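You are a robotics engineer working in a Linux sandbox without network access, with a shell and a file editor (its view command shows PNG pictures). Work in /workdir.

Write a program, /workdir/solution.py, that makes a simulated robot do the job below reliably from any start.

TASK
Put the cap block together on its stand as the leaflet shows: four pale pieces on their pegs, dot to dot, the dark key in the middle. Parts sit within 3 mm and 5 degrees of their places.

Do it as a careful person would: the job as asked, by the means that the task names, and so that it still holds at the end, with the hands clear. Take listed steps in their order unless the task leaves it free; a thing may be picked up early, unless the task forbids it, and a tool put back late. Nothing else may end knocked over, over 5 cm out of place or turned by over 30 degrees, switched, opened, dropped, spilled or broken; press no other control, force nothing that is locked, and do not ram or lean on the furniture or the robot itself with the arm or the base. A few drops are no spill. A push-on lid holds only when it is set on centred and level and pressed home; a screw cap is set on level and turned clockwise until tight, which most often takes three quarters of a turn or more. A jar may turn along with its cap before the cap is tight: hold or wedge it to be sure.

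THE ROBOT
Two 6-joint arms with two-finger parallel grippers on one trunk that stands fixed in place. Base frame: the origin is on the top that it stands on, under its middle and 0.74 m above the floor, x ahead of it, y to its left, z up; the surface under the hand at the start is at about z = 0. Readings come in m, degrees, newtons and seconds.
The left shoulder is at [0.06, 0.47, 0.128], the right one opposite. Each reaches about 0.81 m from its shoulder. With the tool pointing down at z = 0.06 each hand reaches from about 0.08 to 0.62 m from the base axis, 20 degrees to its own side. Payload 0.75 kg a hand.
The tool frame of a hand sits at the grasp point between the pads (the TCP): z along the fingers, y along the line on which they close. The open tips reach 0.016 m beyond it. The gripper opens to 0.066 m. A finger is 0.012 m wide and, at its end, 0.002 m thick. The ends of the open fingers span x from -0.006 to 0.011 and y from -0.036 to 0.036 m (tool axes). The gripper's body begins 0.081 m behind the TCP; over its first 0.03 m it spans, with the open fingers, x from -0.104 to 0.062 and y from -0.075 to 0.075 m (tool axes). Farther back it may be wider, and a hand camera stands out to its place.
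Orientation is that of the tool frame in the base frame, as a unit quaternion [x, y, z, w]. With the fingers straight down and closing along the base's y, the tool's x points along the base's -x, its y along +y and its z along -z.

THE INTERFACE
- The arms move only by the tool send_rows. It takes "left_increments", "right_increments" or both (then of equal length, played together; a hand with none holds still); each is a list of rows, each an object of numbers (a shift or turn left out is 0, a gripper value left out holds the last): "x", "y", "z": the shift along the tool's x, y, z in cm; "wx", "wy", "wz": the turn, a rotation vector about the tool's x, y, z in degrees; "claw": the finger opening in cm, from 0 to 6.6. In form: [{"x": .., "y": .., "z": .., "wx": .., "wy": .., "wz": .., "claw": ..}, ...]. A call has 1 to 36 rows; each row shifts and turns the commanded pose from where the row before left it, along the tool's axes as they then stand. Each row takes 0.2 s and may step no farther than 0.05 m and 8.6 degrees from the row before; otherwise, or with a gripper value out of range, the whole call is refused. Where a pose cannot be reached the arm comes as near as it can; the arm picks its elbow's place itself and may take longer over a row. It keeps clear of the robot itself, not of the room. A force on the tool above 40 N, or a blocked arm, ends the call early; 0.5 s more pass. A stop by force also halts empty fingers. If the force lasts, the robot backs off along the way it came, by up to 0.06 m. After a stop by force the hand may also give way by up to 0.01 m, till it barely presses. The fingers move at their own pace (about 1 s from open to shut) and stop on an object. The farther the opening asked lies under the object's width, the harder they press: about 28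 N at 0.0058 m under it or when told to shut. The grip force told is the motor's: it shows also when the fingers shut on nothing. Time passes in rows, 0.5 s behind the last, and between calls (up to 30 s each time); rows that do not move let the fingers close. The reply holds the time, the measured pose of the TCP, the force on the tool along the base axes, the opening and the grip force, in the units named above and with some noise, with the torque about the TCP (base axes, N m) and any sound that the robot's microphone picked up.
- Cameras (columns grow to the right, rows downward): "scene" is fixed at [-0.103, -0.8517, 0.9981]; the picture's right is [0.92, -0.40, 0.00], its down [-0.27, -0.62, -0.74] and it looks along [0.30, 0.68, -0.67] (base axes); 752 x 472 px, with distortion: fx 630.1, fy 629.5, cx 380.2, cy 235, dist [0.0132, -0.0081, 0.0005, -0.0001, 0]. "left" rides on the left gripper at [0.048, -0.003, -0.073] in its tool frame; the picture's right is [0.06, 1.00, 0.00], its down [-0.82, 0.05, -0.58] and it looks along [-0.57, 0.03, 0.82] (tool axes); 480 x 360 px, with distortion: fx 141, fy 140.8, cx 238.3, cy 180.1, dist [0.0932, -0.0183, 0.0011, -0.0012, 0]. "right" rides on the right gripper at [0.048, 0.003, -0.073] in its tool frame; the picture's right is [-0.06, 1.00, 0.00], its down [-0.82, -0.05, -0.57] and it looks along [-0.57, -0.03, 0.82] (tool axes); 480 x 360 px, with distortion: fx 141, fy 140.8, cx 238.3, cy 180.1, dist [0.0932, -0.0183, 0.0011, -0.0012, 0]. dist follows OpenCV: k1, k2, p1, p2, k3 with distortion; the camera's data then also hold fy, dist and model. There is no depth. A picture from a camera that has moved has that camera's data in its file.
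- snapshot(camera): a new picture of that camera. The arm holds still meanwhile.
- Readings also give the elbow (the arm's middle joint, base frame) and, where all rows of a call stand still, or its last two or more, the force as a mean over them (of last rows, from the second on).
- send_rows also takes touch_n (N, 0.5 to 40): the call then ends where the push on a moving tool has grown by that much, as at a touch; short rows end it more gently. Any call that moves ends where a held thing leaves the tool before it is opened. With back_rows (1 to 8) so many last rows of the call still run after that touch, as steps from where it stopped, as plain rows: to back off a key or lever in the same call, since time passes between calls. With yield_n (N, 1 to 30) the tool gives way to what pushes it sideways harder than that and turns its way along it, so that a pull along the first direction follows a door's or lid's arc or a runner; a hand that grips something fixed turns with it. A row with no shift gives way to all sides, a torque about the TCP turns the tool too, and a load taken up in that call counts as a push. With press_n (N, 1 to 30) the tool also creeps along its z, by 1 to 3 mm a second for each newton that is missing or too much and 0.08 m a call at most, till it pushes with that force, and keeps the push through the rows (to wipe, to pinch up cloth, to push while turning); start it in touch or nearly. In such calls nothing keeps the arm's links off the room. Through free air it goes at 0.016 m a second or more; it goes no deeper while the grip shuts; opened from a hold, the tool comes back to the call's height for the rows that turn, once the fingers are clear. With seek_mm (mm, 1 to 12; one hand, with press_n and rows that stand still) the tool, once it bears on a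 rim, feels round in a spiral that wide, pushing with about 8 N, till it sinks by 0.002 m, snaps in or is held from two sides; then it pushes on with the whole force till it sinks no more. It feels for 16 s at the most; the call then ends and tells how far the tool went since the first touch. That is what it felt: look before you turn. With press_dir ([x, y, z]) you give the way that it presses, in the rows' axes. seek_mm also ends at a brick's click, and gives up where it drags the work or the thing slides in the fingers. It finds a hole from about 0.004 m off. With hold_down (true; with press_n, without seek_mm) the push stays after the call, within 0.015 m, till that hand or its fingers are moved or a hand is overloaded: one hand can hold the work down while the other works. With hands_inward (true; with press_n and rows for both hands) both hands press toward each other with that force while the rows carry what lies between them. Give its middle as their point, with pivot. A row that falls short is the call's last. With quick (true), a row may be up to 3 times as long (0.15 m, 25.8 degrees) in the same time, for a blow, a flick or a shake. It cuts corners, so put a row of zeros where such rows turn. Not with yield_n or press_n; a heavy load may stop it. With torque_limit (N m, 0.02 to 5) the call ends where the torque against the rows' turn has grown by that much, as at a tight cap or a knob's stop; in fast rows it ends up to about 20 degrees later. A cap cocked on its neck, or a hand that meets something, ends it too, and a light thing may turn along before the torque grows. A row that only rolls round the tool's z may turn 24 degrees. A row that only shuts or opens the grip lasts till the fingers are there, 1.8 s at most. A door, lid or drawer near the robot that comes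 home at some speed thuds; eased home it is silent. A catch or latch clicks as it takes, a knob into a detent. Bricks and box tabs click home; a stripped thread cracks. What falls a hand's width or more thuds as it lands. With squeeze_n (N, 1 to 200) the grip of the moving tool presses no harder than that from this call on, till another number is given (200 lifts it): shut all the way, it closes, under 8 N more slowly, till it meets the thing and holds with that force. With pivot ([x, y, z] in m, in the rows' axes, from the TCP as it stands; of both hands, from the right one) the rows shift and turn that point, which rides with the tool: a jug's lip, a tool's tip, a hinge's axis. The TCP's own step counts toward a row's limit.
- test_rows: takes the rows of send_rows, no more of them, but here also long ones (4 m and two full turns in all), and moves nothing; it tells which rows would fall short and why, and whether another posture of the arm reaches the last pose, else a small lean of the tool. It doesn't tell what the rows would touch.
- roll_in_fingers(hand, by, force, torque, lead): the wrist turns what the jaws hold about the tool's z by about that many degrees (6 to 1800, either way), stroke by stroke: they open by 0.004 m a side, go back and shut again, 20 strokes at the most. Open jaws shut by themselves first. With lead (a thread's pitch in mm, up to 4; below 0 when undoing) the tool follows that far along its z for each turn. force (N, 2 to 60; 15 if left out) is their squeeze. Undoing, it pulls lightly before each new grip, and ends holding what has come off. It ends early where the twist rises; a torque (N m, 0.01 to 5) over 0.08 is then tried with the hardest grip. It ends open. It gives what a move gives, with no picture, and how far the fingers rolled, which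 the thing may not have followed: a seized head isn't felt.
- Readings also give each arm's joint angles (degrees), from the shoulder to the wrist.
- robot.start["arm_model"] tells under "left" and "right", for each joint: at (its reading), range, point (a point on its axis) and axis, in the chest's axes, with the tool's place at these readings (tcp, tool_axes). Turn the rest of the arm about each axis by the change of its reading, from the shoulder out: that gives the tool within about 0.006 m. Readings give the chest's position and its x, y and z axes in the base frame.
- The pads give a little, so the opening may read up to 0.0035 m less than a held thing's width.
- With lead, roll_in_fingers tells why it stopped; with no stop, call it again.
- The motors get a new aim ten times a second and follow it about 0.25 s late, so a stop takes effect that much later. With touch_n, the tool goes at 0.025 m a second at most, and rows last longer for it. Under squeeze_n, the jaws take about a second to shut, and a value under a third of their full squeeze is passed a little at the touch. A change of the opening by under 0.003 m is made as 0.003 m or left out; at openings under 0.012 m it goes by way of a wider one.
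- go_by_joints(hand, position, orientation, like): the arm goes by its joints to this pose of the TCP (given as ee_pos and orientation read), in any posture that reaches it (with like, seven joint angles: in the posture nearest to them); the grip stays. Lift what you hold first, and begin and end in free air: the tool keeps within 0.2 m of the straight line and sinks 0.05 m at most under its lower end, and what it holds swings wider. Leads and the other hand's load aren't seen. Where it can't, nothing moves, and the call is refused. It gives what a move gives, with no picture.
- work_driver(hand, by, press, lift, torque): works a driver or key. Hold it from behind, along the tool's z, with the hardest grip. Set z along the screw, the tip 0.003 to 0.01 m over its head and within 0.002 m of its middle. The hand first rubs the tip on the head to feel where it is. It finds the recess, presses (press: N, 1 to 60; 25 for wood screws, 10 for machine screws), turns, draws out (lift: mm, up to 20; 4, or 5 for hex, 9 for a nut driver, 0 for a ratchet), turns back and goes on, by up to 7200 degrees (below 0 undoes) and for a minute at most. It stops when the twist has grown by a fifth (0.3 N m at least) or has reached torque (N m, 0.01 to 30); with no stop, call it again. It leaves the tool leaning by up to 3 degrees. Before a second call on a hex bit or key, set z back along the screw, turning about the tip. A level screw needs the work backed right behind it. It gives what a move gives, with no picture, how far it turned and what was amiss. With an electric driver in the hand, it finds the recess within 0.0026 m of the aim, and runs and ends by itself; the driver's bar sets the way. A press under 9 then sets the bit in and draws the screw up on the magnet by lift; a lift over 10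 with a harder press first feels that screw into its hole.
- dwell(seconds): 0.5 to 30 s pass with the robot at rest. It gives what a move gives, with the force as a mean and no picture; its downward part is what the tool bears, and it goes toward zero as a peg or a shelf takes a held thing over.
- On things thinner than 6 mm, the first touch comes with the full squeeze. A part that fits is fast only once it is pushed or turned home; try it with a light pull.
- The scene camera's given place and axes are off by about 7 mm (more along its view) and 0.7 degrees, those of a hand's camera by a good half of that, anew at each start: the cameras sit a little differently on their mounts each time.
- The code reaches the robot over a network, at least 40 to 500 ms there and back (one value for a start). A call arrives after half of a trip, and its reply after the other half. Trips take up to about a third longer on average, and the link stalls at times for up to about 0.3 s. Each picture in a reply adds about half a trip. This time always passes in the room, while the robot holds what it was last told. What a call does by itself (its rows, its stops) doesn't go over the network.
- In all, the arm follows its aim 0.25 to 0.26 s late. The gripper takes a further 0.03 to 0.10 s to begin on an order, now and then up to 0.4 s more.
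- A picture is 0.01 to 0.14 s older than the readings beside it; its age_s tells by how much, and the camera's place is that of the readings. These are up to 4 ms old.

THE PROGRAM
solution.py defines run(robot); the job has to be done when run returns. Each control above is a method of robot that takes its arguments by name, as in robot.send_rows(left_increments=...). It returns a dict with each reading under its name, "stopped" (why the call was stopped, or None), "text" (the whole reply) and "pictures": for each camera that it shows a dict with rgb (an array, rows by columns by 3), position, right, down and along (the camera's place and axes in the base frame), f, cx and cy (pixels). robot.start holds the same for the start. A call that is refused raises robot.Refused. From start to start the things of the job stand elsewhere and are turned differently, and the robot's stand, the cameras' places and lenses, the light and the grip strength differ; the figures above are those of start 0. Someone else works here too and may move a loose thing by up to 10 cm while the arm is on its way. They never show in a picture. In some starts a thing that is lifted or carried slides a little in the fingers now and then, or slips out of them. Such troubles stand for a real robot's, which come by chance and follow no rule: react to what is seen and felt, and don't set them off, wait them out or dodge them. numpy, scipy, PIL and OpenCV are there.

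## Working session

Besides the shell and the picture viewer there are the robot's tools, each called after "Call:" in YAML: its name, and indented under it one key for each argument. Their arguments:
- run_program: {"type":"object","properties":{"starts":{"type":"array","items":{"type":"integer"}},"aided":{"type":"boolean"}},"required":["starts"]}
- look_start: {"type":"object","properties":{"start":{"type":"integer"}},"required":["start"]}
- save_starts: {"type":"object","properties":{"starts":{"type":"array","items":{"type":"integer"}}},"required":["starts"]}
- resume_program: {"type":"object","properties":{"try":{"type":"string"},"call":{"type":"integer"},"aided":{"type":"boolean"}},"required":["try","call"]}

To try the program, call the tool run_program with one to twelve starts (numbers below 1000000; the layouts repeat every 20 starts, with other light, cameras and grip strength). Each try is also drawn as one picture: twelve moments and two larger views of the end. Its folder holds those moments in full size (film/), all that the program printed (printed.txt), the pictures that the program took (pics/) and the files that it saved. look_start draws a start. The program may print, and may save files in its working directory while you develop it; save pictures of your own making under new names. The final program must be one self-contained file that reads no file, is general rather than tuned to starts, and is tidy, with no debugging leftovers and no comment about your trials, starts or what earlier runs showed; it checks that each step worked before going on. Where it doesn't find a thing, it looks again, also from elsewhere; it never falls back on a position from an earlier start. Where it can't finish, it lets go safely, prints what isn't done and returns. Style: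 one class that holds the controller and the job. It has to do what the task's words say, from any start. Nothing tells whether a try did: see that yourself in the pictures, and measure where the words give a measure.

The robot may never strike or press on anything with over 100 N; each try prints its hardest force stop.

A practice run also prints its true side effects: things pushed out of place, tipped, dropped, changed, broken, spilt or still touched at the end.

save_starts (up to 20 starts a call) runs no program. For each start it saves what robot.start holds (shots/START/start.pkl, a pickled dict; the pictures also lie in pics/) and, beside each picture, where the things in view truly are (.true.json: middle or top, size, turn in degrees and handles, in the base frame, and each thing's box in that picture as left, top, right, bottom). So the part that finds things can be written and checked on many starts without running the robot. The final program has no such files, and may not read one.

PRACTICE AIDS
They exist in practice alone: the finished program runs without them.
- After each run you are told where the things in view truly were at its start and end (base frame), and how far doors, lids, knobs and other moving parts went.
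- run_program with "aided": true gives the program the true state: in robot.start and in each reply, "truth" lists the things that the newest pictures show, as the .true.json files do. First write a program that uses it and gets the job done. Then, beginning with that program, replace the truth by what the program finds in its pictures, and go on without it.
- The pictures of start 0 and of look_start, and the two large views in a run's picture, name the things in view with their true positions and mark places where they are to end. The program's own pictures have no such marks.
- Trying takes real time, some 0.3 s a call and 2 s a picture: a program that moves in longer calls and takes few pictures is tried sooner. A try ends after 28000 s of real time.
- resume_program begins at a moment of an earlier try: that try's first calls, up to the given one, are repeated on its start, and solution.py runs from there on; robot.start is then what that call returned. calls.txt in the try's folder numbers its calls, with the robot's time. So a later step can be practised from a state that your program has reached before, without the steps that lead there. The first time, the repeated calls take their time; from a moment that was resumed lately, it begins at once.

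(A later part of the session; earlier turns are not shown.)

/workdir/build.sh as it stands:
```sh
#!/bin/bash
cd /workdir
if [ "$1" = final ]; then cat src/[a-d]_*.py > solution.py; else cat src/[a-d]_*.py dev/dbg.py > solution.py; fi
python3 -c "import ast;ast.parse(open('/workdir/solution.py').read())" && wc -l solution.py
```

```bash
cd /workdir; cat src/c_motion.py
```

```text
    # ---- Moving -----------------------------------------------------------------------------

    def solve(self, hand, tool):
        """The joint readings at which the tool truly has this pose."""
        return arm_joints(hand, invert(self.value[hand + " base"]) @ tool) - self.value[hand]

    def tool_at(self, hand, joints):
        return self.value[hand + " base"] @ arm_frames(hand, joints + self.value[hand])[0]

    def take_reply(self, hand, reply):
        self.reply = reply
        joints = arm_joints(hand, self.read_tool(hand))
        self.loosen(hand, np.eye(6) * (0.06 * DEG) ** 2 * np.abs(joints - self.joints[hand]).max())
        self.joints[hand] = joints

    def command_joints(self, hand, joints):
        """Sends the arm to these joint readings outright, which also makes its commanded pose known."""
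        self.heading[hand] = np.clip((joints - self.joints[hand]) / DEG, -1, 1)
        self.command[hand] = tool = arm_frames(hand, joints + self.sag[hand])[0]
        self.take_reply(hand, self.robot.go_by_joints(
            hand=hand, position=tool[:3, 3].tolist(), orientation=Rotation.from_matrix(tool[:3, :3]).as_quat().tolist(),
            like=np.insert(joints / DEG, 2, 0).tolist()))

    def send(self, hand, rows, **options):
        """Plays rows; tells whether they ran to their end."""
        for first in range(0, len(rows), 36):
            self.take_reply(hand, self.robot.send_rows(**{hand + "_increments": rows[first:first + 36]}, **options))
            if self.reply["stopped"]:
                self.command_joints(hand, self.joints[hand])
                return False
        return True

    def path(self, hand, stops, stride):
        """Joint readings along these stops, about a stride apart, easing in and out."""
        stops = np.array([start + (end - start) * share for start, end in zip(stops, stops[1:])
                          for share in (0, 0.25, 0.5, 0.75)] + [stops[-1]])
        tools = [arm_frames(hand, joints)[0] for joints in stops]
        steps = np.maximum([sweep(*pair) for pair in zip(tools, tools[1:])], 0.2 * np.abs(np.diff(stops, axis=0)).max(1))
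        along = np.r_[0, np.cumsum(steps + 1e-9)]
        eased = along[-1] * (1 - np.cos(np.linspace(0, np.pi, int(along[-1] / stride) + 2)[1:])) / 2
        return np.array([np.interp(eased, along, angles) for angles in stops.T]).T

    def drive(self, hand, stops, stride=0.02, touching=False, **options):
        """Moves through these joint readings, making up for each joint's sag and friction."""
        rows, last = [], self.joints[hand]
        for joints in self.path(hand, [last] + stops, stride):
            self.heading[hand] = np.clip(self.heading[hand] + (joints - last) / (0.06 * DEG), -1, 1)
            command = arm_frames(hand, joints + self.sag[hand] + self.heading[hand] * FRICTION)[0]
            rows += rows_between(self.command[hand], command)
            self.command[hand], last = command, joints
        if not self.send(hand, rows + [{}] * 2, **options):
            return False
        if not touching:
            lag = arm_joints(hand, self.command[hand]) - self.joints[hand] - self.heading[hand] * FRICTION
            self.sag[hand] = np.clip(0.3 * self.sag[hand] + 0.7 * lag, SAG - DEG, SAG + DEG)
        return True

    def slide_to(self, hand, tool, touching=False):
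        """A short, slow, straight move of the tool."""
        here = self.where(hand)
        count = int(gap(here, tool)[0] / 0.04) + 1
        stops = [self.solve(hand, shift(*(here - tool)[:3, 3] * i / count) @ tool) for i in reversed(range(count))]
        return self.drive(hand, stops, 0.008, touching)

    def settle(self, hand, tool, tolerance):
        """Corrects the tool's pose until it is within tolerance; height and angles matter less."""
        for _ in range(4):
            here = self.where(hand)
            miss = (here - tool)[:3, 3] * (1, 1, 0.4)
            if max(np.linalg.norm(miss), 0.07 * gap(here, tool)[1]) < tolerance:
                return True
            if not self.slide_to(hand, tool):
                break
        return False

    def bear_down(self, hand, rows, force, **options):
        """Plays rows while the tool presses straight down with this force."""
        if self.send(hand, rows, press_n=force, press_dir=(-self.read_tool(hand)[2, :3]).tolist(), **options):
            self.command_joints(hand, self.joints[hand])

    def set_fingers(self, hand, opening):
        self.send(hand, [{"claw": 100 * opening}, {}, {}])

    # ---- Planning ---------------------------------------------------------------------------

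    def obstacles(self, ignoring=None, built=()):
        """Solids in the way, each with the pose that takes points into its frame; some pieces as if built in."""
        result = [(pose(), planes) for planes in self.fixtures]
        if self.leaflet is not None:
            result.append((invert(self.leaflet), solid(LEAFLET, [(-0.265, 0, 0.134)])))
        for name in set(self.known()) - self.doubted - {ignoring}:
            if name in built:
                result.append((invert(self.where("stand")), self.shapes[name].planes - (0, 0, 0, 0.004)))
            elif self.parent[name] not in SIDE:
                shape = self.shapes[name]
                result.append((invert(self.where(name)), shape.bulk if name == "stand" else shape.planes))
        return result

    def clearance(self, points, obstacles):
        return min(distance(planes, apply(inward, points)).min() for inward, planes in obstacles)

    def headroom(self, points, obstacles):
        """The clearance from the table as well."""
        return min(self.clearance(points, obstacles), points[:, 2].min())

    def room(self, name, place):
        return self.headroom(apply(place, self.shapes[name].skin), self.obstacles(name))

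    def stretch_to(self, hand, tool, elbow):
        """Joint readings for a tool position, and how far the tool leans outward to keep the elbow this bent."""
        outward = unit((tool[:3, 3] - self.pivot(hand + " base")) * (1, 1, 0))
        for lean in np.arange(0, 31, 2) * DEG:
            joints = self.solve(hand, about(tool[:3, 3], lean * np.cross(outward, UP)) @ tool)
            if joints[2] > elbow:
                return (joints if reachable(joints) else None), lean
        return None, 0.0

    def route(self, hand, end):
        """Stops on a clear way to these joint readings, or None. A load is kept low, an empty hand high."""
        start, load, obstacles = self.joints[hand], self.held(hand), self.obstacles()
        points = np.r_[finger_points(self.opening(hand)), self.body]
        if load:
            points = np.r_[points, apply(self.value[load], self.shapes[load].skin)]
        sure = len(self.known()) == len(THINGS) and not self.doubted
        level = 0.025 if sure and load else HEIGHT + 0.025 if sure else HEIGHT + STAND_TOP + 0.025
        direct = [self.tool_at(hand, joints) for joints in np.linspace(start, end, 11)]
        count = int(sum(map(sweep, direct, direct[1:])) / LATTICE) + 1
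        direct = [self.tool_at(hand, joints) for joints in np.linspace(start, end, count + 1)]
        first, last = (0, 0, 0), (count, 0, 0)
        rooms = {node: self.headroom(apply(direct[node[0]], points), obstacles) for node in (first, last)}

        @lru_cache(None)
        def visit(node):
            """The joint readings at a node (along, outward, up), and the cost of a step through it."""
            tool = direct[node[0]]
            outward = unit((tool[:3, 3] - self.pivot(hand + " base")) * (1, 1, 0))
            elbow = min(45 * DEG, np.interp(node[0], (0, count), (start[2], end[2])) - DEG)
            joints, lean = self.stretch_to(hand, shift(*LATTICE * (node[1] * outward + node[2] * UP)) @ tool, elbow)
            if joints is None:
                return None, np.inf
            placed = apply(self.tool_at(hand, joints), points)
            room, above = self.headroom(placed, obstacles), placed[:, 2].min() - level
            needed = min(0.018, *(free - 0.003 + 0.003 * np.linalg.norm(np.subtract(node, at))
                                  for at, free in rooms.items()))
            cost = 1 + (max(0.032 - room, 0) / 0.008) ** 2 + max(-200 * above, 15 * above * bool(load))
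            return joints, cost + (lean / (12 * DEG)) ** 2 if room > needed else np.inf

        queue, came_from = [(0.0, 0.0, first, None)], {}
        while queue and last not in came_from and len(came_from) < 6000 and rooms[last] > -0.002:
            _, cost, node, previous = heapq.heappop(queue)
            if node in came_from:
                continue
            came_from[node] = previous
            for step in product((0, 1), (-1, 0, 1), (-1, 0, 1)):
                onward = tuple(a + b for a, b in zip(node, step))
                if onward[0] <= count and onward not in came_from and visit(onward)[1] < np.inf:
                    total = cost + visit(onward)[1] * np.linalg.norm(step)
                    heapq.heappush(queue, (total + 2.5 * np.linalg.norm(np.subtract(onward, last)), total, onward, node))
        if last not in came_from:
            return None
        stops, node = [end], came_from[last]
        while node != first:
            stops, node = [visit(node)[0]] + stops, came_from[node]
        return stops

    def travel(self, hand, tool):
        """Takes the tool through free air to this pose, with the other arm out of the way."""
        if self.working not in (None, hand):
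            self.park(self.working)
        self.working, end = hand, self.solve(hand, tool)
        stops = reachable(end) and self.route(hand, end)
        return bool(stops) and self.drive(hand, stops, 0.011 if self.held(hand) else 0.02)

    def parking(self, hand):
        return pose(DOWN, (0.28, 0.47 * SIDE[hand], 0.3))

    def park(self, hand):
        if not any(self.travel(hand, self.parking(hand)) for _ in range(3)):
            raise RuntimeError(f"the {hand} arm doesn't get out of the way")
        self.working = None

    def look_at(self, hand, point, reach, lean=10, slant=0, roll=0):
        """Takes a picture of a point from about this far; returns the things that it confirms."""
        offset, points = np.asarray(point) - self.pivot(hand + " base"), np.r_[finger_points(OPEN), self.body]
        for more in range(0, 45, 5):
            axes = (turn(z=np.arctan2(offset[1], offset[0])) @ turn(y=-(lean + more) * DEG)
                    @ turn(x=slant * DEG) @ DOWN @ turn(z=roll * DEG))
            tool = pose(axes, point) @ shift(-0.03, 0, 0.073 - reach)
            if reachable(self.solve(hand, tool)) and self.headroom(apply(tool, points), self.obstacles()) > 0.025:
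                return self.observe(hand) if self.travel(hand, tool) else set()
        return set()

    def hover(self, name, place, tool):
        """The tool drawn back from a piece until its tips are above it."""
        top = apply(place, self.shapes[name].corners)[:, 2].max()
        return tool @ shift(z=min((top + 0.028 - apply(tool, (0, 0, 0.016))[2]) / tool[2, 2], -0.02))

    def release_height(self, name, grip):
        """How far above its place a piece is let go: the fingers can't follow the key into its slot."""
        return max(HEIGHT + 0.002 - apply(grip, finger_points(OPEN))[:, 2].min(), 0) if name == "key" else 0.0

    def ease(self, hand, tools):
        """How easily an arm goes through these tool poses; -inf if it can't."""
        joints = np.array([self.solve(hand, tool) for tool in tools])
        if not reachable(joints) or np.abs(np.diff(joints, axis=0)).max() > 60 * DEG:
            return -np.inf
        stretch = max(45 - joints[:, 2].min() / DEG, 0)
        return -np.arccos(-tools[0][2, 2]) - (stretch / 20) ** 2 - 0.05 * abs(joints[0, 5])

    def rate(self, hand, name, grip, place, obstacles, least=0.001):
        """How well a hand can take or leave a piece at a place (None: in the block); -inf if it can't."""
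        lift = (0, 0, 0.03)
        if place is None:
            lift = np.subtract(STAGING[name], (0, 0, self.release_height(name, grip)))
            place = self.where("stand") @ shift(z=self.release_height(name, grip))
        tool = place @ grip
        if tool[2, 2] > -0.3:
            return -np.inf
        hover = self.hover(name, place, tool)
        ease = self.ease(hand, [tool, hover, shift(*lift) @ tool])
        if ease == -np.inf:
            return ease
        points = np.r_[finger_points(OPEN), self.body]
        room = min([self.headroom(apply(tool + (hover - tool) * share, points), obstacles) for share in (0, 0.3, 0.6, 1)]
                   + [distance(self.shapes[name].planes, apply(grip, self.body)).min()])
        return ease + 150 * min(room, 0.014) if room > least else -np.inf

    def options(self, name, place, among=None, built=(), firm=True):
        """Ratings of the hands and grips that suit a piece at a place, best first."""
        obstacles, grips = self.obstacles(name, built), self.shapes[name].grips
        among = among or [(hand, index) for hand, (index, grip) in product(SIDE, enumerate(grips))
                          if grip.firm == firm and (not grip.steep or place is not None and lying(place))]
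        ratings = [(self.rate(hand, name, grips[index].tool, place, obstacles) - grips[index].cost
                    - self.setbacks[name, hand, index], (hand, index)) for hand, index in among]
        return {option: rating for rating, option in sorted(ratings, reverse=True) if rating > -np.inf}

    def free_spots(self, name, near):
        """Upright poses on the table with room all round, those nearest to a point first."""
        shape, obstacles = self.shapes[name], self.obstacles(name)
        grid = product(np.arange(0.1, 0.45, 0.04), np.arange(-0.32, 0.33, 0.04))
        for (x, y), yaw in product(sorted(grid, key=lambda xy: np.hypot(*(xy - near[:2]))), range(0, 360, 45)):
            spot = pose(turn(z=yaw * DEG), (x, y, 0)) @ shape.upright
            if self.clearance(apply(spot, shape.skin), obstacles) > 0.035:
                yield spot

    def plan_carry(self, name, aside):
        """The hand, grip and goal for a piece's next move; the goal is a spot on the table if no grip does it all."""
        takes, puts = self.options(name, self.where(name)), self.options(name, None)
        direct = not (aside or lying(self.where(name)))
        choices = [(takes[option] + puts[option], option, None) for option in takes if option in puts and direct]
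        if takes and puts and not choices:
            for spot in self.free_spots(name, self.where("stand")[:3, 3]):
                leaves = self.options(name, spot, list(takes)[:24])
                retakes = leaves and self.options(name, spot, list(puts)[:8])
                if retakes:
                    onward = max(retakes[option] + puts[option] for option in retakes)
                    choices.append(max((takes[o] + leaves[o] + onward, o, spot) for o in leaves))
                if len(choices) >= 25:
                    break
        if not choices:
            return None
        _, (hand, index), spot = max(choices, key=lambda choice: choice[0])
        return SimpleNamespace(hand=hand, index=index, grip=self.shapes[name].grips[index].tool, spot=spot)

    def plan_stroke(self, name, place, strokes):
        """The best hand and stroke out of these (opening, tool poses, cost); None if none is clear and in reach."""
        obstacles, best = self.obstacles(name), None
        for (opening, tools, cost), hand in product(strokes, SIDE):
            poses = [self.hover(name, place, tools[0])] + tools + [tools[-1] @ shift(z=-0.04)]
            rating, room = self.ease(hand, poses[:2] + poses[-2:]) - cost, 0.014
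            if rating + 150 * room <= (best.rating if best else -np.inf):
                continue
            points = np.r_[finger_points(opening), self.body]
            for tool in poses:
                room = min(room, self.headroom(apply(tool, points), obstacles)) if room > 0.003 else 0
            if room > 0.003 and (best is None or rating + 150 * room > best.rating) and self.ease(hand, poses) > -np.inf:
                best = SimpleNamespace(rating=rating + 150 * room, hand=hand, opening=opening,
                                       tools=[invert(place) @ tool for tool in tools])
        return best

    def plan_righting(self, name, place):
        """A stroke that rolls a lying piece onto its foot by the upper edge, as a book is pulled from a shelf.

        The fingertips come down on the piece, go ahead and sink. On the key's sloping faces they would slip.
        """
        shape, obstacles = self.shapes[name], self.obstacles(name)
        if not 87 * DEG < tilt(place) < 130 * DEG or apply(place, shape.corners)[:, 2].min() > 0.004:
            return None
        ahead, top, rolled = unit(place[:3, 2] * (-1, -1, 0)), unit(place[2, :3] * (1, 1, 0)), place
        inner = np.r_[shape.centre[:2], 0.007]
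        touch = apply(place, inner + 0.1 * top * (1 - entry_depth(shape.planes, inner + 0.1 * top, inner[None], 0)[0]))
        for _ in range(int(tilt(place) / (5 * DEG)) - 2):
            if self.clearance(apply(rolled, shape.skin), obstacles) < 0.002:
                return None
            corners = apply(rolled, shape.corners)
            rolled = about(corners[(corners @ (UP - 0.04 * ahead)).argmin()], 5 * DEG * np.cross(UP, ahead)) @ rolled
            if tilt(rolled) < 50 * DEG:
                rolled = shift(*-0.002 * ahead) @ rolled
        end = touch + (0.8 * touch[2] + 0.06 * (tilt(place) - np.pi / 2)) * ahead
        tips = touch + 0.008 * UP, touch + 0.001 * UP, end, np.r_[end[:2], 0.012]
        return self.plan_stroke(name, place, (
            (0.0, [pose(leaning(ahead, *angles), tip) @ shift(z=-0.016) for tip in tips], 0.0)
            for angles in product((15, 25, 35), (0, 15, -15), (90, -90))))

    def pushes(self, name, ahead):
        """Ways to set the fingertips behind a piece, as (opening, tool pose, cost); high up if it stands on its head."""
        shape, place = self.shapes[name], self.where(name)
        height = max(apply(place, shape.skin)[:, 2].min(), 0) + (0.07 if tilt(place) > 150 * DEG else 0.01)
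        for (opening, roll), *leans in product(((0.024, 0), (0.024, 180), (0, 90), (0, -90)), (-20, -5, 15), (0, 20, -20)):
            tool = pose(leaning(ahead, *leans, roll), (*self.middle(name)[:2], height)) @ shift(z=-0.016)
            points = apply(tool, finger_points(opening)) - np.arange(0, 0.2, 0.004)[:, None, None] * ahead
            clear = distance(shape.planes, apply(invert(place), points)).min(1) > 0.008
            yield opening, shift(*-0.004 * clear.argmax() * ahead) @ tool, 0.02 * leans[0] + (opening == 0)

    def plan_slide(self, name):
        """A stroke that drags or pushes a piece to where it can be gripped or righted, or else into the open."""
        shape, place, obstacles = self.shapes[name], self.where(name), self.obstacles(name)
        skin, second_best = apply(place, shape.skin), (-np.inf, None)
        pinches = [(OPEN, place @ shape.grips[index].tool, shape.grips[index].cost)
                   for _, index in islice(self.options(name, place, firm=False), 20)]
        ways = [pinches, None] if pinches else [None]
        for way, length, ahead in product(ways, (0.04, 0.07, 0.1, 0.14, 0.18), ring(1, 1, count=24)):
            steps, goal = np.linspace(0, length, int(length / 0.015) + 2), shift(*length * ahead) @ place
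            rooms = [self.clearance(skin + ahead * step, obstacles) for step in steps]
            remote = remoteness(apply(goal, shape.centre))
            if (min(rooms) < min(rooms[0] - 0.004, 0.002) or rooms[-1] < 0.005
                    or remote > max(1, remoteness(self.middle(name)))):
                continue
            stroke = self.plan_stroke(name, place, (
                (opening, [shift(*ahead * step) @ tool for step in steps], cost)
                for opening, tool, cost in way or self.pushes(name, ahead)))
            if stroke and (self.plan_righting(name, goal) or self.options(name, goal)):
                return stroke
            promise = min(rooms[-1], 0.06) - 0.06 * remote - 0.1 * length
            if stroke and promise > second_best[0]:
                second_best = promise, stroke
        return second_best[1]
```

```bash
cd /workdir; cat src/d_job.py
```

```text
    # ---- The job ----------------------------------------------------------------------------

    def middle(self, name):
        return apply(self.where(name), self.shapes[name].centre)

    def nearer_hand(self, point):
        return "left" if point[1] > 0 else "right"

    def seated(self, name):
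        return name not in self.doubted and self.parent[name] == "stand"

    def look_round(self, name):
        """Looks at a piece from several sides, until two pictures running bear out its pose."""
        hand, agreed = self.nearer_hand(self.middle(name)), 0
        for view in VIEWS:
            before = self.where(name)
            if name in self.look_at(hand, self.middle(name), *view):
                after = self.where(name)
                steady = sweep(before, after) < 0.015 or resting(before) and resting(after)
                agreed = agreed + 1 if steady else 0
            if agreed == 2 or name in self.doubted:
                break
        return agreed == 2

    def find(self, name):
        """Sweeps the table with the cameras until a thing is seen, and seen again from other sides."""
        last = self.middle(name) * (1, 1, 0) + 0.05 * UP if name in self.value else np.array([0.3, 0.0, 0.05])
        points = [np.array((x, y, 0.05)) for x, y in product((0.1, 0.24, 0.38, 0.5), (-0.3, -0.1, 0.1, 0.3))]
        points.sort(key=lambda point: (self.nearer_hand(point) != self.working, np.linalg.norm(point - last)))
        for reach, roll in ((0.27, 0), (0.22, 90), (0.22, -90)):
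            for point in [last] + points:
                if (name in self.look_at(self.nearer_hand(point), point, reach, 0, 0, roll)
                        and (name == "stand" or self.look_round(name))):
                    return
            if self.working:
                self.park(self.working)
            if name in self.observe("scene") and self.look_round(name):
                return
        raise RuntimeError(f"the {name} is not to be seen")

    def survey(self):
        """Finds everything, and calibrates each arm by looking at the stand from several sides."""
        for hand in sorted(SIDE, key=lambda hand: -abs(self.reply[hand + "_ee_pos"][1])):
            self.set_fingers(hand, OPEN)
            self.command_joints(hand, self.solve(hand, self.parking(hand)))
        self.observe("scene")
        scene, views = self.view, []
        self.leaflet = find_leaflet([(scene, self.where("scene camera"))])
        if "stand" not in self.value:
            self.find("stand")
        for hand in SIDE:
            shown = (self.view for way in VIEWS if "stand" in self.look_at(hand, self.middle("stand"), *way))
            shown = list(islice(shown, 5))
            if len(shown) < 3:
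                raise RuntimeError(f"the {hand} hand's camera doesn't show the stand")
            views += [(view, self.tool_at(hand, view.joints) @ self.value[hand + " camera"]) for view in shown]
        self.leaflet = find_leaflet(views + [(scene, self.where("scene camera"))])

    def still_holds(self, hand, name):
        """Whether the piece is still between the fingers; if not, the hand opens and draws back."""
        if self.parent[name] != hand:
            return False
        if self.opening(hand) > 0.03 and self.reply[hand + "_grasp_force"] > 5:
            return True
        self.attach(name, None)
        self.doubted.add(name)
        self.set_fingers(hand, OPEN)
        self.draw_back(hand, 0.06)
        return False

    def draw_back(self, hand, length):
        """Draws the tool straight back, as far as the reach allows."""
        for tool in (self.where(hand) @ shift(z=-back) for back in np.arange(length, 0, -0.01)):
            if reachable(self.solve(hand, tool)):
                self.slide_to(hand, tool)
                return

    def lift(self, hand, name):
        """Lifts a gripped piece, easing it away first from anything on the table that it stands close to."""
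        tool, obstacles = self.where(hand), self.obstacles(name)
        points = np.r_[apply(self.where(name), self.shapes[name].skin), apply(tool, finger_points(self.opening(hand)))]
        aside = max(np.r_[np.zeros((1, 3)), ring(0.012, 0.012, count=12)],
                    key=lambda step: min(self.clearance(points + step, obstacles), 0.008))
        if aside.any() and points[:, 2].min() < 0.02:
            tool = shift(*aside) @ tool
            self.slide_to(hand, shift(z=0.006) @ tool, touching=True)
        if self.still_holds(hand, name):
            self.slide_to(hand, shift(z=0.03) @ tool)

    def come_down(self, hand, name, grip, shares):
        """Nears a tool pose on a piece in stages, looking at each; backs off if the piece isn't as expected."""
        expected = self.where(name)
        hover = self.hover(name, expected, expected @ grip)
        if not self.travel(hand, hover):
            return False
        for share in shares + (None,):
            if name not in self.observe(hand):
                self.doubted.add(name)
                break
            tool = self.where(name) @ grip
            length, angle = gap(tool, expected @ grip)
            if length > 0.012 or angle > 8 * DEG:
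                break
            if share is None:
                return True
            tool = tool + (self.hover(name, self.where(name), tool) - tool) * share
            self.settle(hand, tool, 0.002)
            if gap(self.where(hand), tool)[0] > 0.006:
                break
        self.slide_to(hand, hover)
        return False

    def pick(self, hand, name, grip):
        """Grips and lifts a piece; one that slides in the fingers meanwhile is put back."""
        if not self.come_down(hand, name, grip, (0.75, 0.4, 0.0)):
            return False
        origin, standing = self.where(name), resting(self.where(name))
        self.set_fingers(hand, 0)
        self.attach(name, hand)
        self.loosen(name, spread(2, 2))
        if self.still_holds(hand, name):
            self.observe(hand)
            self.lift(hand, name)
        seen = self.check_load(hand, name)
        if standing and self.held(hand) and not (seen and sweep(invert(self.value[name]), grip) < 0.015):
            self.put_down(hand, name, pose(origin[:3, :3], self.where(name)[:3, 3] * (1, 1, 0)))
        return seen and self.parent[name] == hand

    def check_load(self, hand, name):
        """Whether the piece is felt and seen in the hand."""
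        return self.still_holds(hand, name) and any(name in self.observe(hand) for _ in range(2))

    def tool_for(self, name, place):
        """The tool pose that brings the held piece to a place."""
        return place @ invert(self.value[name])

    def bring(self, hand, name, place):
        """Carries the held piece through free air to a place."""
        for _ in range(3):
            arrived = self.travel(hand, self.tool_for(name, place))
            if not self.check_load(hand, name):
                return False
            if arrived:
                return True
        return False

    def in_block(self, name):
        """Where the foot of a piece is, in the stand's frame."""
        foot = self.shapes[name].centre * (1, 1, 0)
        return apply(invert(self.where("stand")) @ self.where(name), foot) - foot

    def align(self, hand, name, offset, tolerance):
        """Holds a piece at an offset from its place in the block, checked by pictures."""
        for _ in range(3):
            if self.rate(hand, name, invert(self.value[name]), None, self.obstacles(name), -0.003) == -np.inf:
                return False
            self.settle(hand, self.tool_for(name, self.where("stand") @ offset), tolerance)
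            if not self.check_load(hand, name):
                return False
            miss = (self.where(hand) - self.tool_for(name, self.where("stand") @ offset))[:3, 3] * (1, 1, 0.4)
            if np.linalg.norm(miss) < 1.5 * tolerance:
                break
        return np.linalg.norm(miss) < 0.004

    def press_to(self, hand, name, offset):
        """Moves a held piece toward an offset from its place, in touch or not; returns the height it gets to."""
        self.slide_to(hand, self.tool_for(name, self.where("stand") @ offset), touching=True)
        return self.in_block(name)[2]

    def feel_in(self, hand, name):
        """Rubs a piece round on whatever it bears on until it sinks; returns the height it gets to."""
        self.bear_down(hand, [{}] * 3, 8, seek_mm=4)
        return self.in_block(name)[2]

    def insert(self, hand, name):
        """Brings a held piece from its staging place onto its pegs, or into its slot."""
        self.offered.add(name)
        outward = unit(np.array(STAGING[name]) * (1, 1, 0))
        mouth = HEIGHT if name == "key" else PEG_TOP
        above, near, within = (shift(*out * outward[:2], mouth + up)
                               for out, up in ((0.005, 0.015), (0.001, 0.006), (0.0005, -0.009)))
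        for _ in range(4):
            if not (self.align(hand, name, above, 0.002) and self.align(hand, name, near, 0.0012)):
                return False
            height, end = self.press_to(hand, name, within), self.release_height(name, invert(self.value[name]))
            if height > mouth - 0.003 and self.check_load(hand, name):
                height = self.feel_in(hand, name)
            for push in (0.001, 0.005, 0.01, 0.016):
                if end + 0.0015 < height < mouth - 0.003 and self.still_holds(hand, name):
                    height = self.press_to(hand, name, shift(z=end - push))
            if not (self.check_load(hand, name) or self.held(hand)):
                return False
            if self.in_block(name)[2] < end + 0.0025:
                return True
            self.press_to(hand, name, shift(z=mouth + 0.015))
        return False

    def let_go(self, hand, name, parent):
        """Opens the hand and draws it back, leaving the piece in the block or on the table."""
        self.drive(hand, [self.joints[hand]], touching=True)
        tool, place = self.where(hand), self.where(name)
        self.set_fingers(hand, OPEN)
        if parent:
            self.assume(name, parent, pose(), spread(0.3, 0.5))
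        else:
            self.assume(name, None, pose(turn(z=turn_vector(place)[2]), place[:3, 3] * (1, 1, 0)), on_table(2, 2))
        self.draw_back(hand, gap(tool, self.hover(name, place, tool))[0])
        if name not in self.observe(hand):
            self.doubted.add(name)

    def put_down(self, hand, name, place):
        """Lowers the held piece onto a place right below it, and lets go."""
        for height in (0.008, -0.004):
            if self.still_holds(hand, name) and self.where(name)[2, 3] > place[2, 3] + height:
                self.slide_to(hand, self.tool_for(name, shift(z=height) @ place), touching=height < 0)
        if self.still_holds(hand, name):
            self.let_go(hand, name, None)

    def set_on_table(self, hand, name, spots):
        """Stands the held piece on the first of these spots that it can be brought to, or else right below."""
        obstacles = self.obstacles(name)
        suited = (spot for spot in spots if self.parent[name] == hand
                  and self.rate(hand, name, invert(self.value[name]), spot, obstacles) > -np.inf)
        for spot in islice(suited, 4):
            if self.travel(hand, self.tool_for(name, shift(z=0.03) @ spot)):
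                self.check_load(hand, name)
                self.put_down(hand, name, spot)
            self.still_holds(hand, name)
        if self.parent[name] == hand:
            below = (shift(z=-drop) @ self.where(name) for drop in np.arange(0, 1, 0.002))
            self.put_down(hand, name, next(place for place in below if self.room(name, place) < 0))
            self.doubted.add(name)

    def carry(self, name, aside=False):
        """Takes a piece into the block or, if need be, to a better spot; tells whether there was a way to try."""
        plan = self.plan_carry(name, aside)
        if plan is None:
            return False
        hand = plan.hand
        self.setbacks[name, hand, plan.index] += 0.15
        self.setbacks[name] += aside
        if (self.pick(hand, name, plan.grip) and plan.spot is None
                and self.bring(hand, name, self.where("stand") @ shift(*STAGING[name])) and self.insert(hand, name)):
            self.let_go(hand, name, "stand")
        elif self.held(hand):
            planned = [] if plan.spot is None else [plan.spot]
            self.set_on_table(hand, name, chain(planned, self.free_spots(name, self.middle(name))))
        return True

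    def roll_up(self, hand, start, end):
        """Bears down on a lying piece, draws it ahead, and follows it down as it rolls onto its foot."""
        self.slide_to(hand, start, touching=True)
        step = 100 * (end - start)[:3, 3] @ self.read_tool(hand)[:3, :3] / 22
        self.bear_down(hand, [{}] * 4 + [dict(zip("xyz", step.tolist()))] * 22 + [{}] * 10, 10)

    def nudge(self, name):
        """Rights or slides a piece that has no firm grip; tells whether there was a way to try."""
        righting = self.plan_righting(name, self.where(name))
        plan = righting or self.plan_slide(name)
        if plan is None:
            return False
        hand, pinch = plan.hand, plan.opening == OPEN
        if self.come_down(hand, name, plan.tools[0], (0.75, 0.4, 0.0) if pinch else (1.0,)):
            tools = [self.where(name) @ tool for tool in plan.tools]
            self.set_fingers(hand, 0 if pinch else plan.opening)
            ready = pinch or self.settle(hand, tools[0], 0.002) or gap(self.where(hand), tools[0])[0] < 0.004
            if ready and righting:
                self.roll_up(hand, *tools[1:3])
            elif ready:
                self.drive(hand, [self.solve(hand, tool) for tool in tools[1:]], 0.003, touching=True, touch_n=20)
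            if pinch:
                self.set_fingers(hand, OPEN)
            self.draw_back(hand, 0.07)
            self.set_fingers(hand, OPEN)
            self.doubted.add(name)
        return True

    def advance(self, name):
        """One move toward building a piece in. Pieces that the block would shut in are set aside first."""
        def near(other, point):
            return not self.seated(other) and np.linalg.norm(self.middle(other) - point) < 0.22

        later = sorted(PIECES[PIECES.index(name) + 1:], key=lambda other: np.linalg.norm(self.in_block(other)))
        shut_in = (other for other in later if near(other, self.middle("stand"))
                   and not self.options(other, self.where(other), built=PIECES[:PIECES.index(other)]))
        crowding = (other for other in later if near(other, self.middle(name)) and self.setbacks[other] < 2)
        if not (any(self.carry(other, aside=True) or self.nudge(other) for other in shut_in)
                or self.carry(name) or self.nudge(name) or any(self.carry(other, aside=True) for other in crowding)):
            raise RuntimeError(f"there is no way to take hold of the {name}")

    def press_key(self):
        """Presses the key home with the shut fingertips; tells whether it is felt to be flush."""
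        stand, tips = self.where("stand"), finger_points(0)
        strokes = []
        for heading, lean in product(ring(1, 1, count=8), (0, 12, 24)):
            axes = leaning(heading, lean, 0, 0)
            lowest = axes @ tips[(tips @ axes[2]).argmin()]
            strokes.append((0.0, [pose(axes, apply(stand, (0, 0, HEIGHT + 0.012)) - lowest)], 0.0))
        plan = self.plan_stroke("key", stand, strokes)
        if not (plan and self.come_down(plan.hand, "key", plan.tools[0], ())):
            return False
        self.set_fingers(plan.hand, 0)
        for depth in (0, 0.017, 0.024):
            self.slide_to(plan.hand, self.where("stand") @ shift(z=-depth) @ plan.tools[0], touching=depth > 0)
            height = apply(invert(self.where("stand")) @ self.where(plan.hand), tips)[:, 2].min() - HEIGHT
            if height < 0.0015:
                break
        self.draw_back(plan.hand, 0.04)
        self.set_fingers(plan.hand, OPEN)
        if abs(height) > 0.0028:
            self.doubted.add("key")
        if height < -0.006:
            self.offered.discard("key")
        return "key" not in self.doubted

    def inspect(self):
        """Whether every piece is seen in its place."""
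        unseen = set(PIECES)
        for hand, (_, *angles) in product(sorted(SIDE, key=lambda hand: hand != self.working), VIEWS):
            unseen -= self.look_at(hand, self.middle("stand") + HEIGHT * UP, 0.15, *angles)
            if not unseen:
                break
        self.doubted |= unseen
        return all(map(self.seated, PIECES))

    def build(self):
        self.survey()
        for _ in range(MOVES):
            missing = [name for name in PIECES if name in self.doubted or name not in self.value]
            if missing:
                self.find(missing[0])
            elif not all(map(self.seated, PIECES)):
                self.advance(next(name for name in PIECES if not self.seated(name)))
            elif self.press_key() and self.inspect():
                return
        raise RuntimeError("the block doesn't come together")

    def withdraw(self):
        """Sets down whatever is still held, and parks the arm."""
        hand = self.working
        if hand and self.held(hand):
            name = self.held(hand)
            self.set_on_table(hand, name, self.free_spots(name, self.middle(name)))
        if hand:
            self.park(hand)

    def run(self):
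        for step in (self.build, self.withdraw):
            try:
                step()
            except (RuntimeError, self.robot.Refused) as trouble:
                print(f"Not done: {trouble}.")
        loose = [name for name in PIECES if name not in self.value or not self.seated(name)]
        print("Not in the block: " + ", ".join(loose) + "." if loose else "The cap block is together.")


def run(robot):
    CapBlockJob(robot).run()
```

```bash
cd /workdir; cp -r src src_v3; cat dev/dbg.py; cat dev/sab.py; cat dev/ev.sh dev/k.sh
```

```text
# ================= development logging =================
import pickle, time, traceback
np.set_printoptions(precision=2, suppress=True, linewidth=220)
_LOG = []
_out, _file = print, open('dbg.txt', 'w')
def print(*a):
    _out(*a, file=_file, flush=True)
    if str(a[0]).startswith(('Not ', 'The cap', 'Traceback', '!')): _out(*a)
_KEEP = ('joints', 'command', 'sag', 'heading', 'mount', 'doubted', 'working', 'key_evidence', 'leaflet', 'setbacks', 'offered', 'value', 'parent', 'covariance')
import copy
def _wrap(method, post=None, pre=None):
    orig = getattr(CapBlockJob, method)
    def f(self, *a, **k):
        if pre: pre(self, *a, **k)
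        r = orig(self, *a, **k)
        if post: post(self, r, *a, **k)
        return r
    setattr(CapBlockJob, method, f)
def _rel(self, n):
    R = invert(self.where('stand')) @ self.where(n)
    return f"{n} blk {self.in_block(n)*1000} {turn_vector(R)/DEG}"
def _drive(self, r, hand, stops, stride=0.02, touching=False, **k):
    T = self.tool_at(hand, stops[-1]); H = self.where(hand); n = self.held(hand)
    _LOG.append(dict(kind='drive', hand=hand, goal=stops[-1], q=self.joints[hand], cmd=arm_joints(hand, self.command[hand]), heading=self.heading[hand].copy(), touching=touching, load=n, stride=stride))
    print(f"  #{self._n} t{self.reply['time_s']:.0f} drive {hand[0]} {'T' if touching else ' '} at {H[:3,3]*1000} miss {(H-T)[:3,3]*1000} {turn_vector(H@invert(T))/DEG} F{np.array(self.reply[hand+'_wrist_force']).round()}", '' if r else 'STOPPED', _rel(self, n) if n and self.misfit(n) < 0.13 else '')
def _reply(self, r, hand, reply):
    self._n += 1
    if reply['stopped']: print('  STOP', reply['stopped'][:110])
    for l in reply['text'].split('\n'):
        if not l.startswith(('left', 'right', 'chest', 'time_s', 'stopped', 'stops so far')): print('  TEXT', l[:200])
    for k in reply:
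        if 'sound' in k or 'heard' in k: print('  SOUND', reply[k])
def _view_pre(self, camera):
    self._n += 1; self._pre = dict(kind='view', n=self._n, camera=camera, belief=self.belief(), doubted=set(self.doubted), joints=dict(self.joints), mount=self.mount, reply={k: v for k, v in self.reply.items() if k != 'pictures'}); self._m = None
def _fitw(self, r, view, names, tries):
    if self._m is None: self._m = r
def _obs(self, r, camera):
    self._pre['after'] = self.belief(); self._pre['doubted_after'] = set(self.doubted); self._pre['leaflet'] = self.leaflet; self._pre['state'] = {k: copy.copy(getattr(self, k)) for k in _KEEP if hasattr(self, k)}; _LOG.append(self._pre)
    n = self.held(camera) if camera in SIDE else None
    print(f" #{self._n} see {camera}", {k[:2]: f'{m.hits}/{m.tested}' for k, m in self._m.items() if m.tested}, sorted(k[:2] for k in r), ('DOUBT', self.doubted) if self.doubted else '',
          (f"grip {invert(self.value[n])[:3,3]*1000} {turn_vector(invert(self.value[n])[:3,:3]@self._grip[:3,:3].T)/DEG} w{self.opening(camera)} " + (_rel(self, n) if self.misfit(n) < 0.13 else '')) if n else '')
def _plan(self, r, name, aside):
    if r: self._grip = r.grip
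    print('PLAN', name, 'ASIDE' if aside else '', self.middle(name)*1000, r and (r.hand, 'toolz', r.grip[:3, 2], 'toolx', r.grip[:3, 0], 'at', r.grip[:3, 3]*1000, r.spot is not None and (r.spot[:3, 3], turn_vector(r.spot)/DEG)))
def _search(self, r, view, name):
    if r: print('  found', name, self.middle(name)*1000, turn_vector(self.where(name))/DEG, 'up', self.where(name)[2,:3], self.parent[name], 'free' if self.covariance[SLOT[name],SLOT[name]][0,0] > 1e-6 else '')
def _refit(self, r, view, name):
    m = self.match(view, name, 3)
    print('  refit', name, r, m.hits, m.tested)
_wrap('drive', _drive); _wrap('take_reply', _reply); _wrap('take_view', pre=_view_pre); _wrap('fit_widely', _fitw); _wrap('observe', _obs)
_wrap('plan_carry', _plan); _wrap('search', _search); _wrap('refit', _refit)
_wrap('set_fingers', lambda s, r, h, o: print(f"  #{s._n} fingers", h, o, s.opening(h), s.reply[h+'_grasp_force']))
_wrap('let_go', lambda s, r, h, n, p: print('LETGO', _rel(s, n), 'misfit', round(s.misfit(n)*1000, 2)))
_wrap('pick', lambda s, r, h, n, g: print('PICK', n, r))
_wrap('insert', lambda s, r, h, n: print('INSERT', n, r))
_wrap('feel_in', lambda s, r, h, n: print(f'  #{s._n} FEEL t', s.reply['time_s'], _rel(s, n)))
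_wrap('weigh_key', lambda s, r, v: print('  keyev', round(s.key_evidence, 1), round(turn_vector(s.where('key'))[2]/DEG)))
_wrap('press_key', lambda s, r: print('PRESSKEY', r))
_wrap('inspect', lambda s, r: print('INSPECT', r))
_wrap('plan_slide', lambda s, r, n: print('PLANPUSH', n, r and (r.hand, r.opening, (s.where(n)@r.tools[0])[:3,2], (s.where(n)@r.tools[0])[:3,3]*1000, (s.where(n)@r.tools[-1])[:3,3]*1000)))
_wrap('nudge', pre=lambda s, n: print('NUDGE', n, s.middle(n)*1000, s.where(n)[2,:3]))
_wrap('find', pre=lambda s, n: print('FIND', n))
_wrap('route', lambda s, r, h, e: print('  NO ROUTE' if r is None else f'  route {len(r)} top {max(s.tool_at(h, j)[2, 3] for j in r):.3f}', f'cpu {time.process_time()-s._t:.1f}'), pre=lambda s, *a: setattr(s, '_t', time.process_time()))
def _misfit(self, name):
    c = self.shapes[name].skin
    return np.linalg.norm(apply(invert(self.where("stand")) @ self.where(name), c) - c, axis=1).max()
CapBlockJob.misfit = _misfit
CapBlockJob._n = 0
def run(robot):
    t = time.process_time()
    if '_STATE' in globals():
        job = CapBlockJob(SimpleNamespace(start=_START)); job.robot = robot; job.reply = robot.start; job.__dict__.update(_STATE); job._grip = np.eye(4); job.survey = lambda: None
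    else:
        job = CapBlockJob(robot)
    try:
        _test(job) if '_test' in globals() else job.run()
    except Exception:
        print(traceback.format_exc())
    for n in PIECES:
        if n in job.value and 'stand' in job.value: print('END', _rel(job, n))
    if 'stand' in job.value: print('END stand', job.where('stand')[:3, 3]*1000, turn_vector(job.where('stand'))/DEG, 'cpu', round(time.process_time()-t), 'calls', job._n)
    _out('cpu', round(time.process_time()-t))
    pickle.dump(_LOG, open('log.pkl', 'wb'))

# ---- practice only: drop pieces on purpose to exercise the recovery ----
_send = CapBlockJob.send
def _sab(self, hand, rows, **options):
    if not hasattr(self, '_rng'):
        self._rng = np.random.default_rng(int(abs(self.robot.start['pictures']['scene']['position'][0]) * 1e6) + 7); self._drops = 0
    rng, name = self._rng, self.held(hand)
    moving = len(rows) > 9 and not options and self.opening(hand) > 0.03
    if name and moving and self._drops < MAXDROPS and rng.random() < PDROP.get(name, 0.2) and self.where(name)[2, 3] > 0.02:
        self._drops += 1
        k = int(rng.integers(1, len(rows) - 2))
        if rng.random() < PTIP:
            _send(self, hand, rows[:k]); self.command_joints(hand, self.joints[hand])
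            if self.room(name, shift(z=0.02) @ self.where(name)) > 0.03:
                a = rng.uniform(0, 2 * np.pi); v = np.array([np.cos(a), np.sin(a), 0]) * 33 * DEG
                for s in (1, -1):
                    tool = shift(z=0.02) @ about(self.middle(name), s * v) @ self.where(hand)
                    if reachable(self.solve(hand, tool)):
                        self._drops += 100; self.slide_to(hand, tool); self._drops -= 100; break
            _send(self, hand, [dict(claw=6.6), {}, {}])
        else:
            rows = [dict(r) for r in rows[:k + 2]]; rows[k]['claw'] = 6.6
            _send(self, hand, rows)
        print('! DROP', name, self.middle(name) * 1000, self.where(name)[2, :3])
        self.reply = dict(self.reply); self.command_joints(hand, self.joints[hand])
        return False
    return _send(self, hand, rows, **options)
CapBlockJob.send = _sab
def _truth(self, r, name):
    t = self.robot.snapshot(camera='scene').get('truth', []); self._n += 1; _LOG.append(dict(kind='view', n=self._n, camera='scene'))
    print('  FOUND', name, self.middle(name) * 1000, self.where(name)[2, :3], 'TRUTH', [(x['name'][:5], np.array(x['centre']) * 1000) for x in t if name.split()[-1] in x['name']])
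_wrap('find', _truth)
MAXDROPS, PDROP, PTIP = 3, {"key": 0.5, "brow": 0.25, "nape": 0.25}, 0.6
#!/bin/bash
# events of a batch
for d in /workdir/runs/$1*; do echo "== $(basename $d): $(grep -E "PICK .* False|INSERT .* False|^FEEL| FEEL|left the tool|passed its limit|blocked|FIND|DROP|NO ROUTE|NUDGE|PRESSKEY False|INSPECT False|Not done|ASIDE|\]\)\)\)$|Traceback" $d/dbg.txt | sed -E 's/.*(left the tool|passed its limit|blocked).*/\U\1/; s/.*FEEL.* ([a-z]+ side|brow|nape|key) blk.*/feel-\1/; s/^PLAN (.*side|brow|nape|key) +ASIDE.*/aside-\1/; s/^PLAN (.*side|brow|nape|key) .*/via-\1/; s/^NUDGE ([a-z ]*).*/NUDGE \1/; s/^! DROP ([a-z ]*).*/DROP \1/; s/ cpu.*//; s/ side//' | uniq -c | awk '{c=$1; $1=""; printf "%s%s;", $0, (c>1?"*"c:"")}')"; done
#!/bin/bash
grep -E "^PLAN|NUDGE|FOUND|PICK|INSERT|LETGO|STOP |DROP|NO ROUTE|Not " /workdir/runs/$1/dbg.txt | sed -E "s/array//g; s/'tool[xz]', //g; s/  +/ /g" | cut -c1-190
```

```bash
cd /workdir; ./build.sh; dev/k.sh 026_start115 | head -60
```

```text
1605 solution.py
NUDGE brow [279.06 46.46 43.54] [0. 0. 1.]
NUDGE nape [ 204.67 -353.39 42.88] [-0. -0. 1.]
PLAN nape ASIDE [ 246.71 -386.77 24.55] None
NUDGE nape [ 246.71 -386.77 24.55] [-0.01 1. -0. ]
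NUDGE brow [233.73 105.3 43.4 ] [ 0. -0. 1.]
PLAN brow ASIDE [191. 166.59 24.61] None
NUDGE brow [191. 166.59 24.61] [ 0.01 -1. 0.02]
NUDGE black side [511.16 323.16 42.97] [ 0. -0. 1.]
NUDGE key [456.09 101.94 43.52] [-0. 0. 1.]
PLAN key ASIDE [404.78 126.98 23.45] None
NUDGE key [404.78 126.98 23.45] [-0. -1. -0.01]
PLANPUSH key ('left', 0.024, ([ 0. , 0.09, -1. ]), ([404.78, 65.59, 25.94]), ([404.78, 105.59, 25.94]))
PLAN key ASIDE [405.7 142.64 23.74] None
NUDGE key [405.7 142.64 23.74] [-0.02 -1. -0.01]
NUDGE nape [ 215.91 -361.14 42.87] [-0. -0. 1.]
PLAN nape ASIDE [ 169.83 -327.39 25.11] None
NUDGE nape [ 169.83 -327.39 25.11] [-0.01 -1. -0. ]
PLAN nape ASIDE [ 174.06 -334.79 25.19] None
NUDGE nape [ 174.06 -334.79 25.19] [-0. -1. 0.]
PLAN nape ASIDE [ 178.07 -341.16 24.96] None
NUDGE nape [ 178.07 -341.16 24.96] [-0. -1. 0.03]
PLAN nape ASIDE [ 182.58 -345.98 25.12] None
NUDGE nape [ 182.58 -345.98 25.12] [-0.01 -1. 0.02]
PLAN nape ASIDE [ 177.17 -343.74 25.06] None
NUDGE nape [ 177.17 -343.74 25.06] [-0. -1. 0.02]
NUDGE key [440.65 137.12 43.44] [-0. 0. 1.]
PLAN key ASIDE [366.41 139.54 23.48] None
NUDGE key [366.41 139.54 23.48] [-0.02 -1. -0.01]
```

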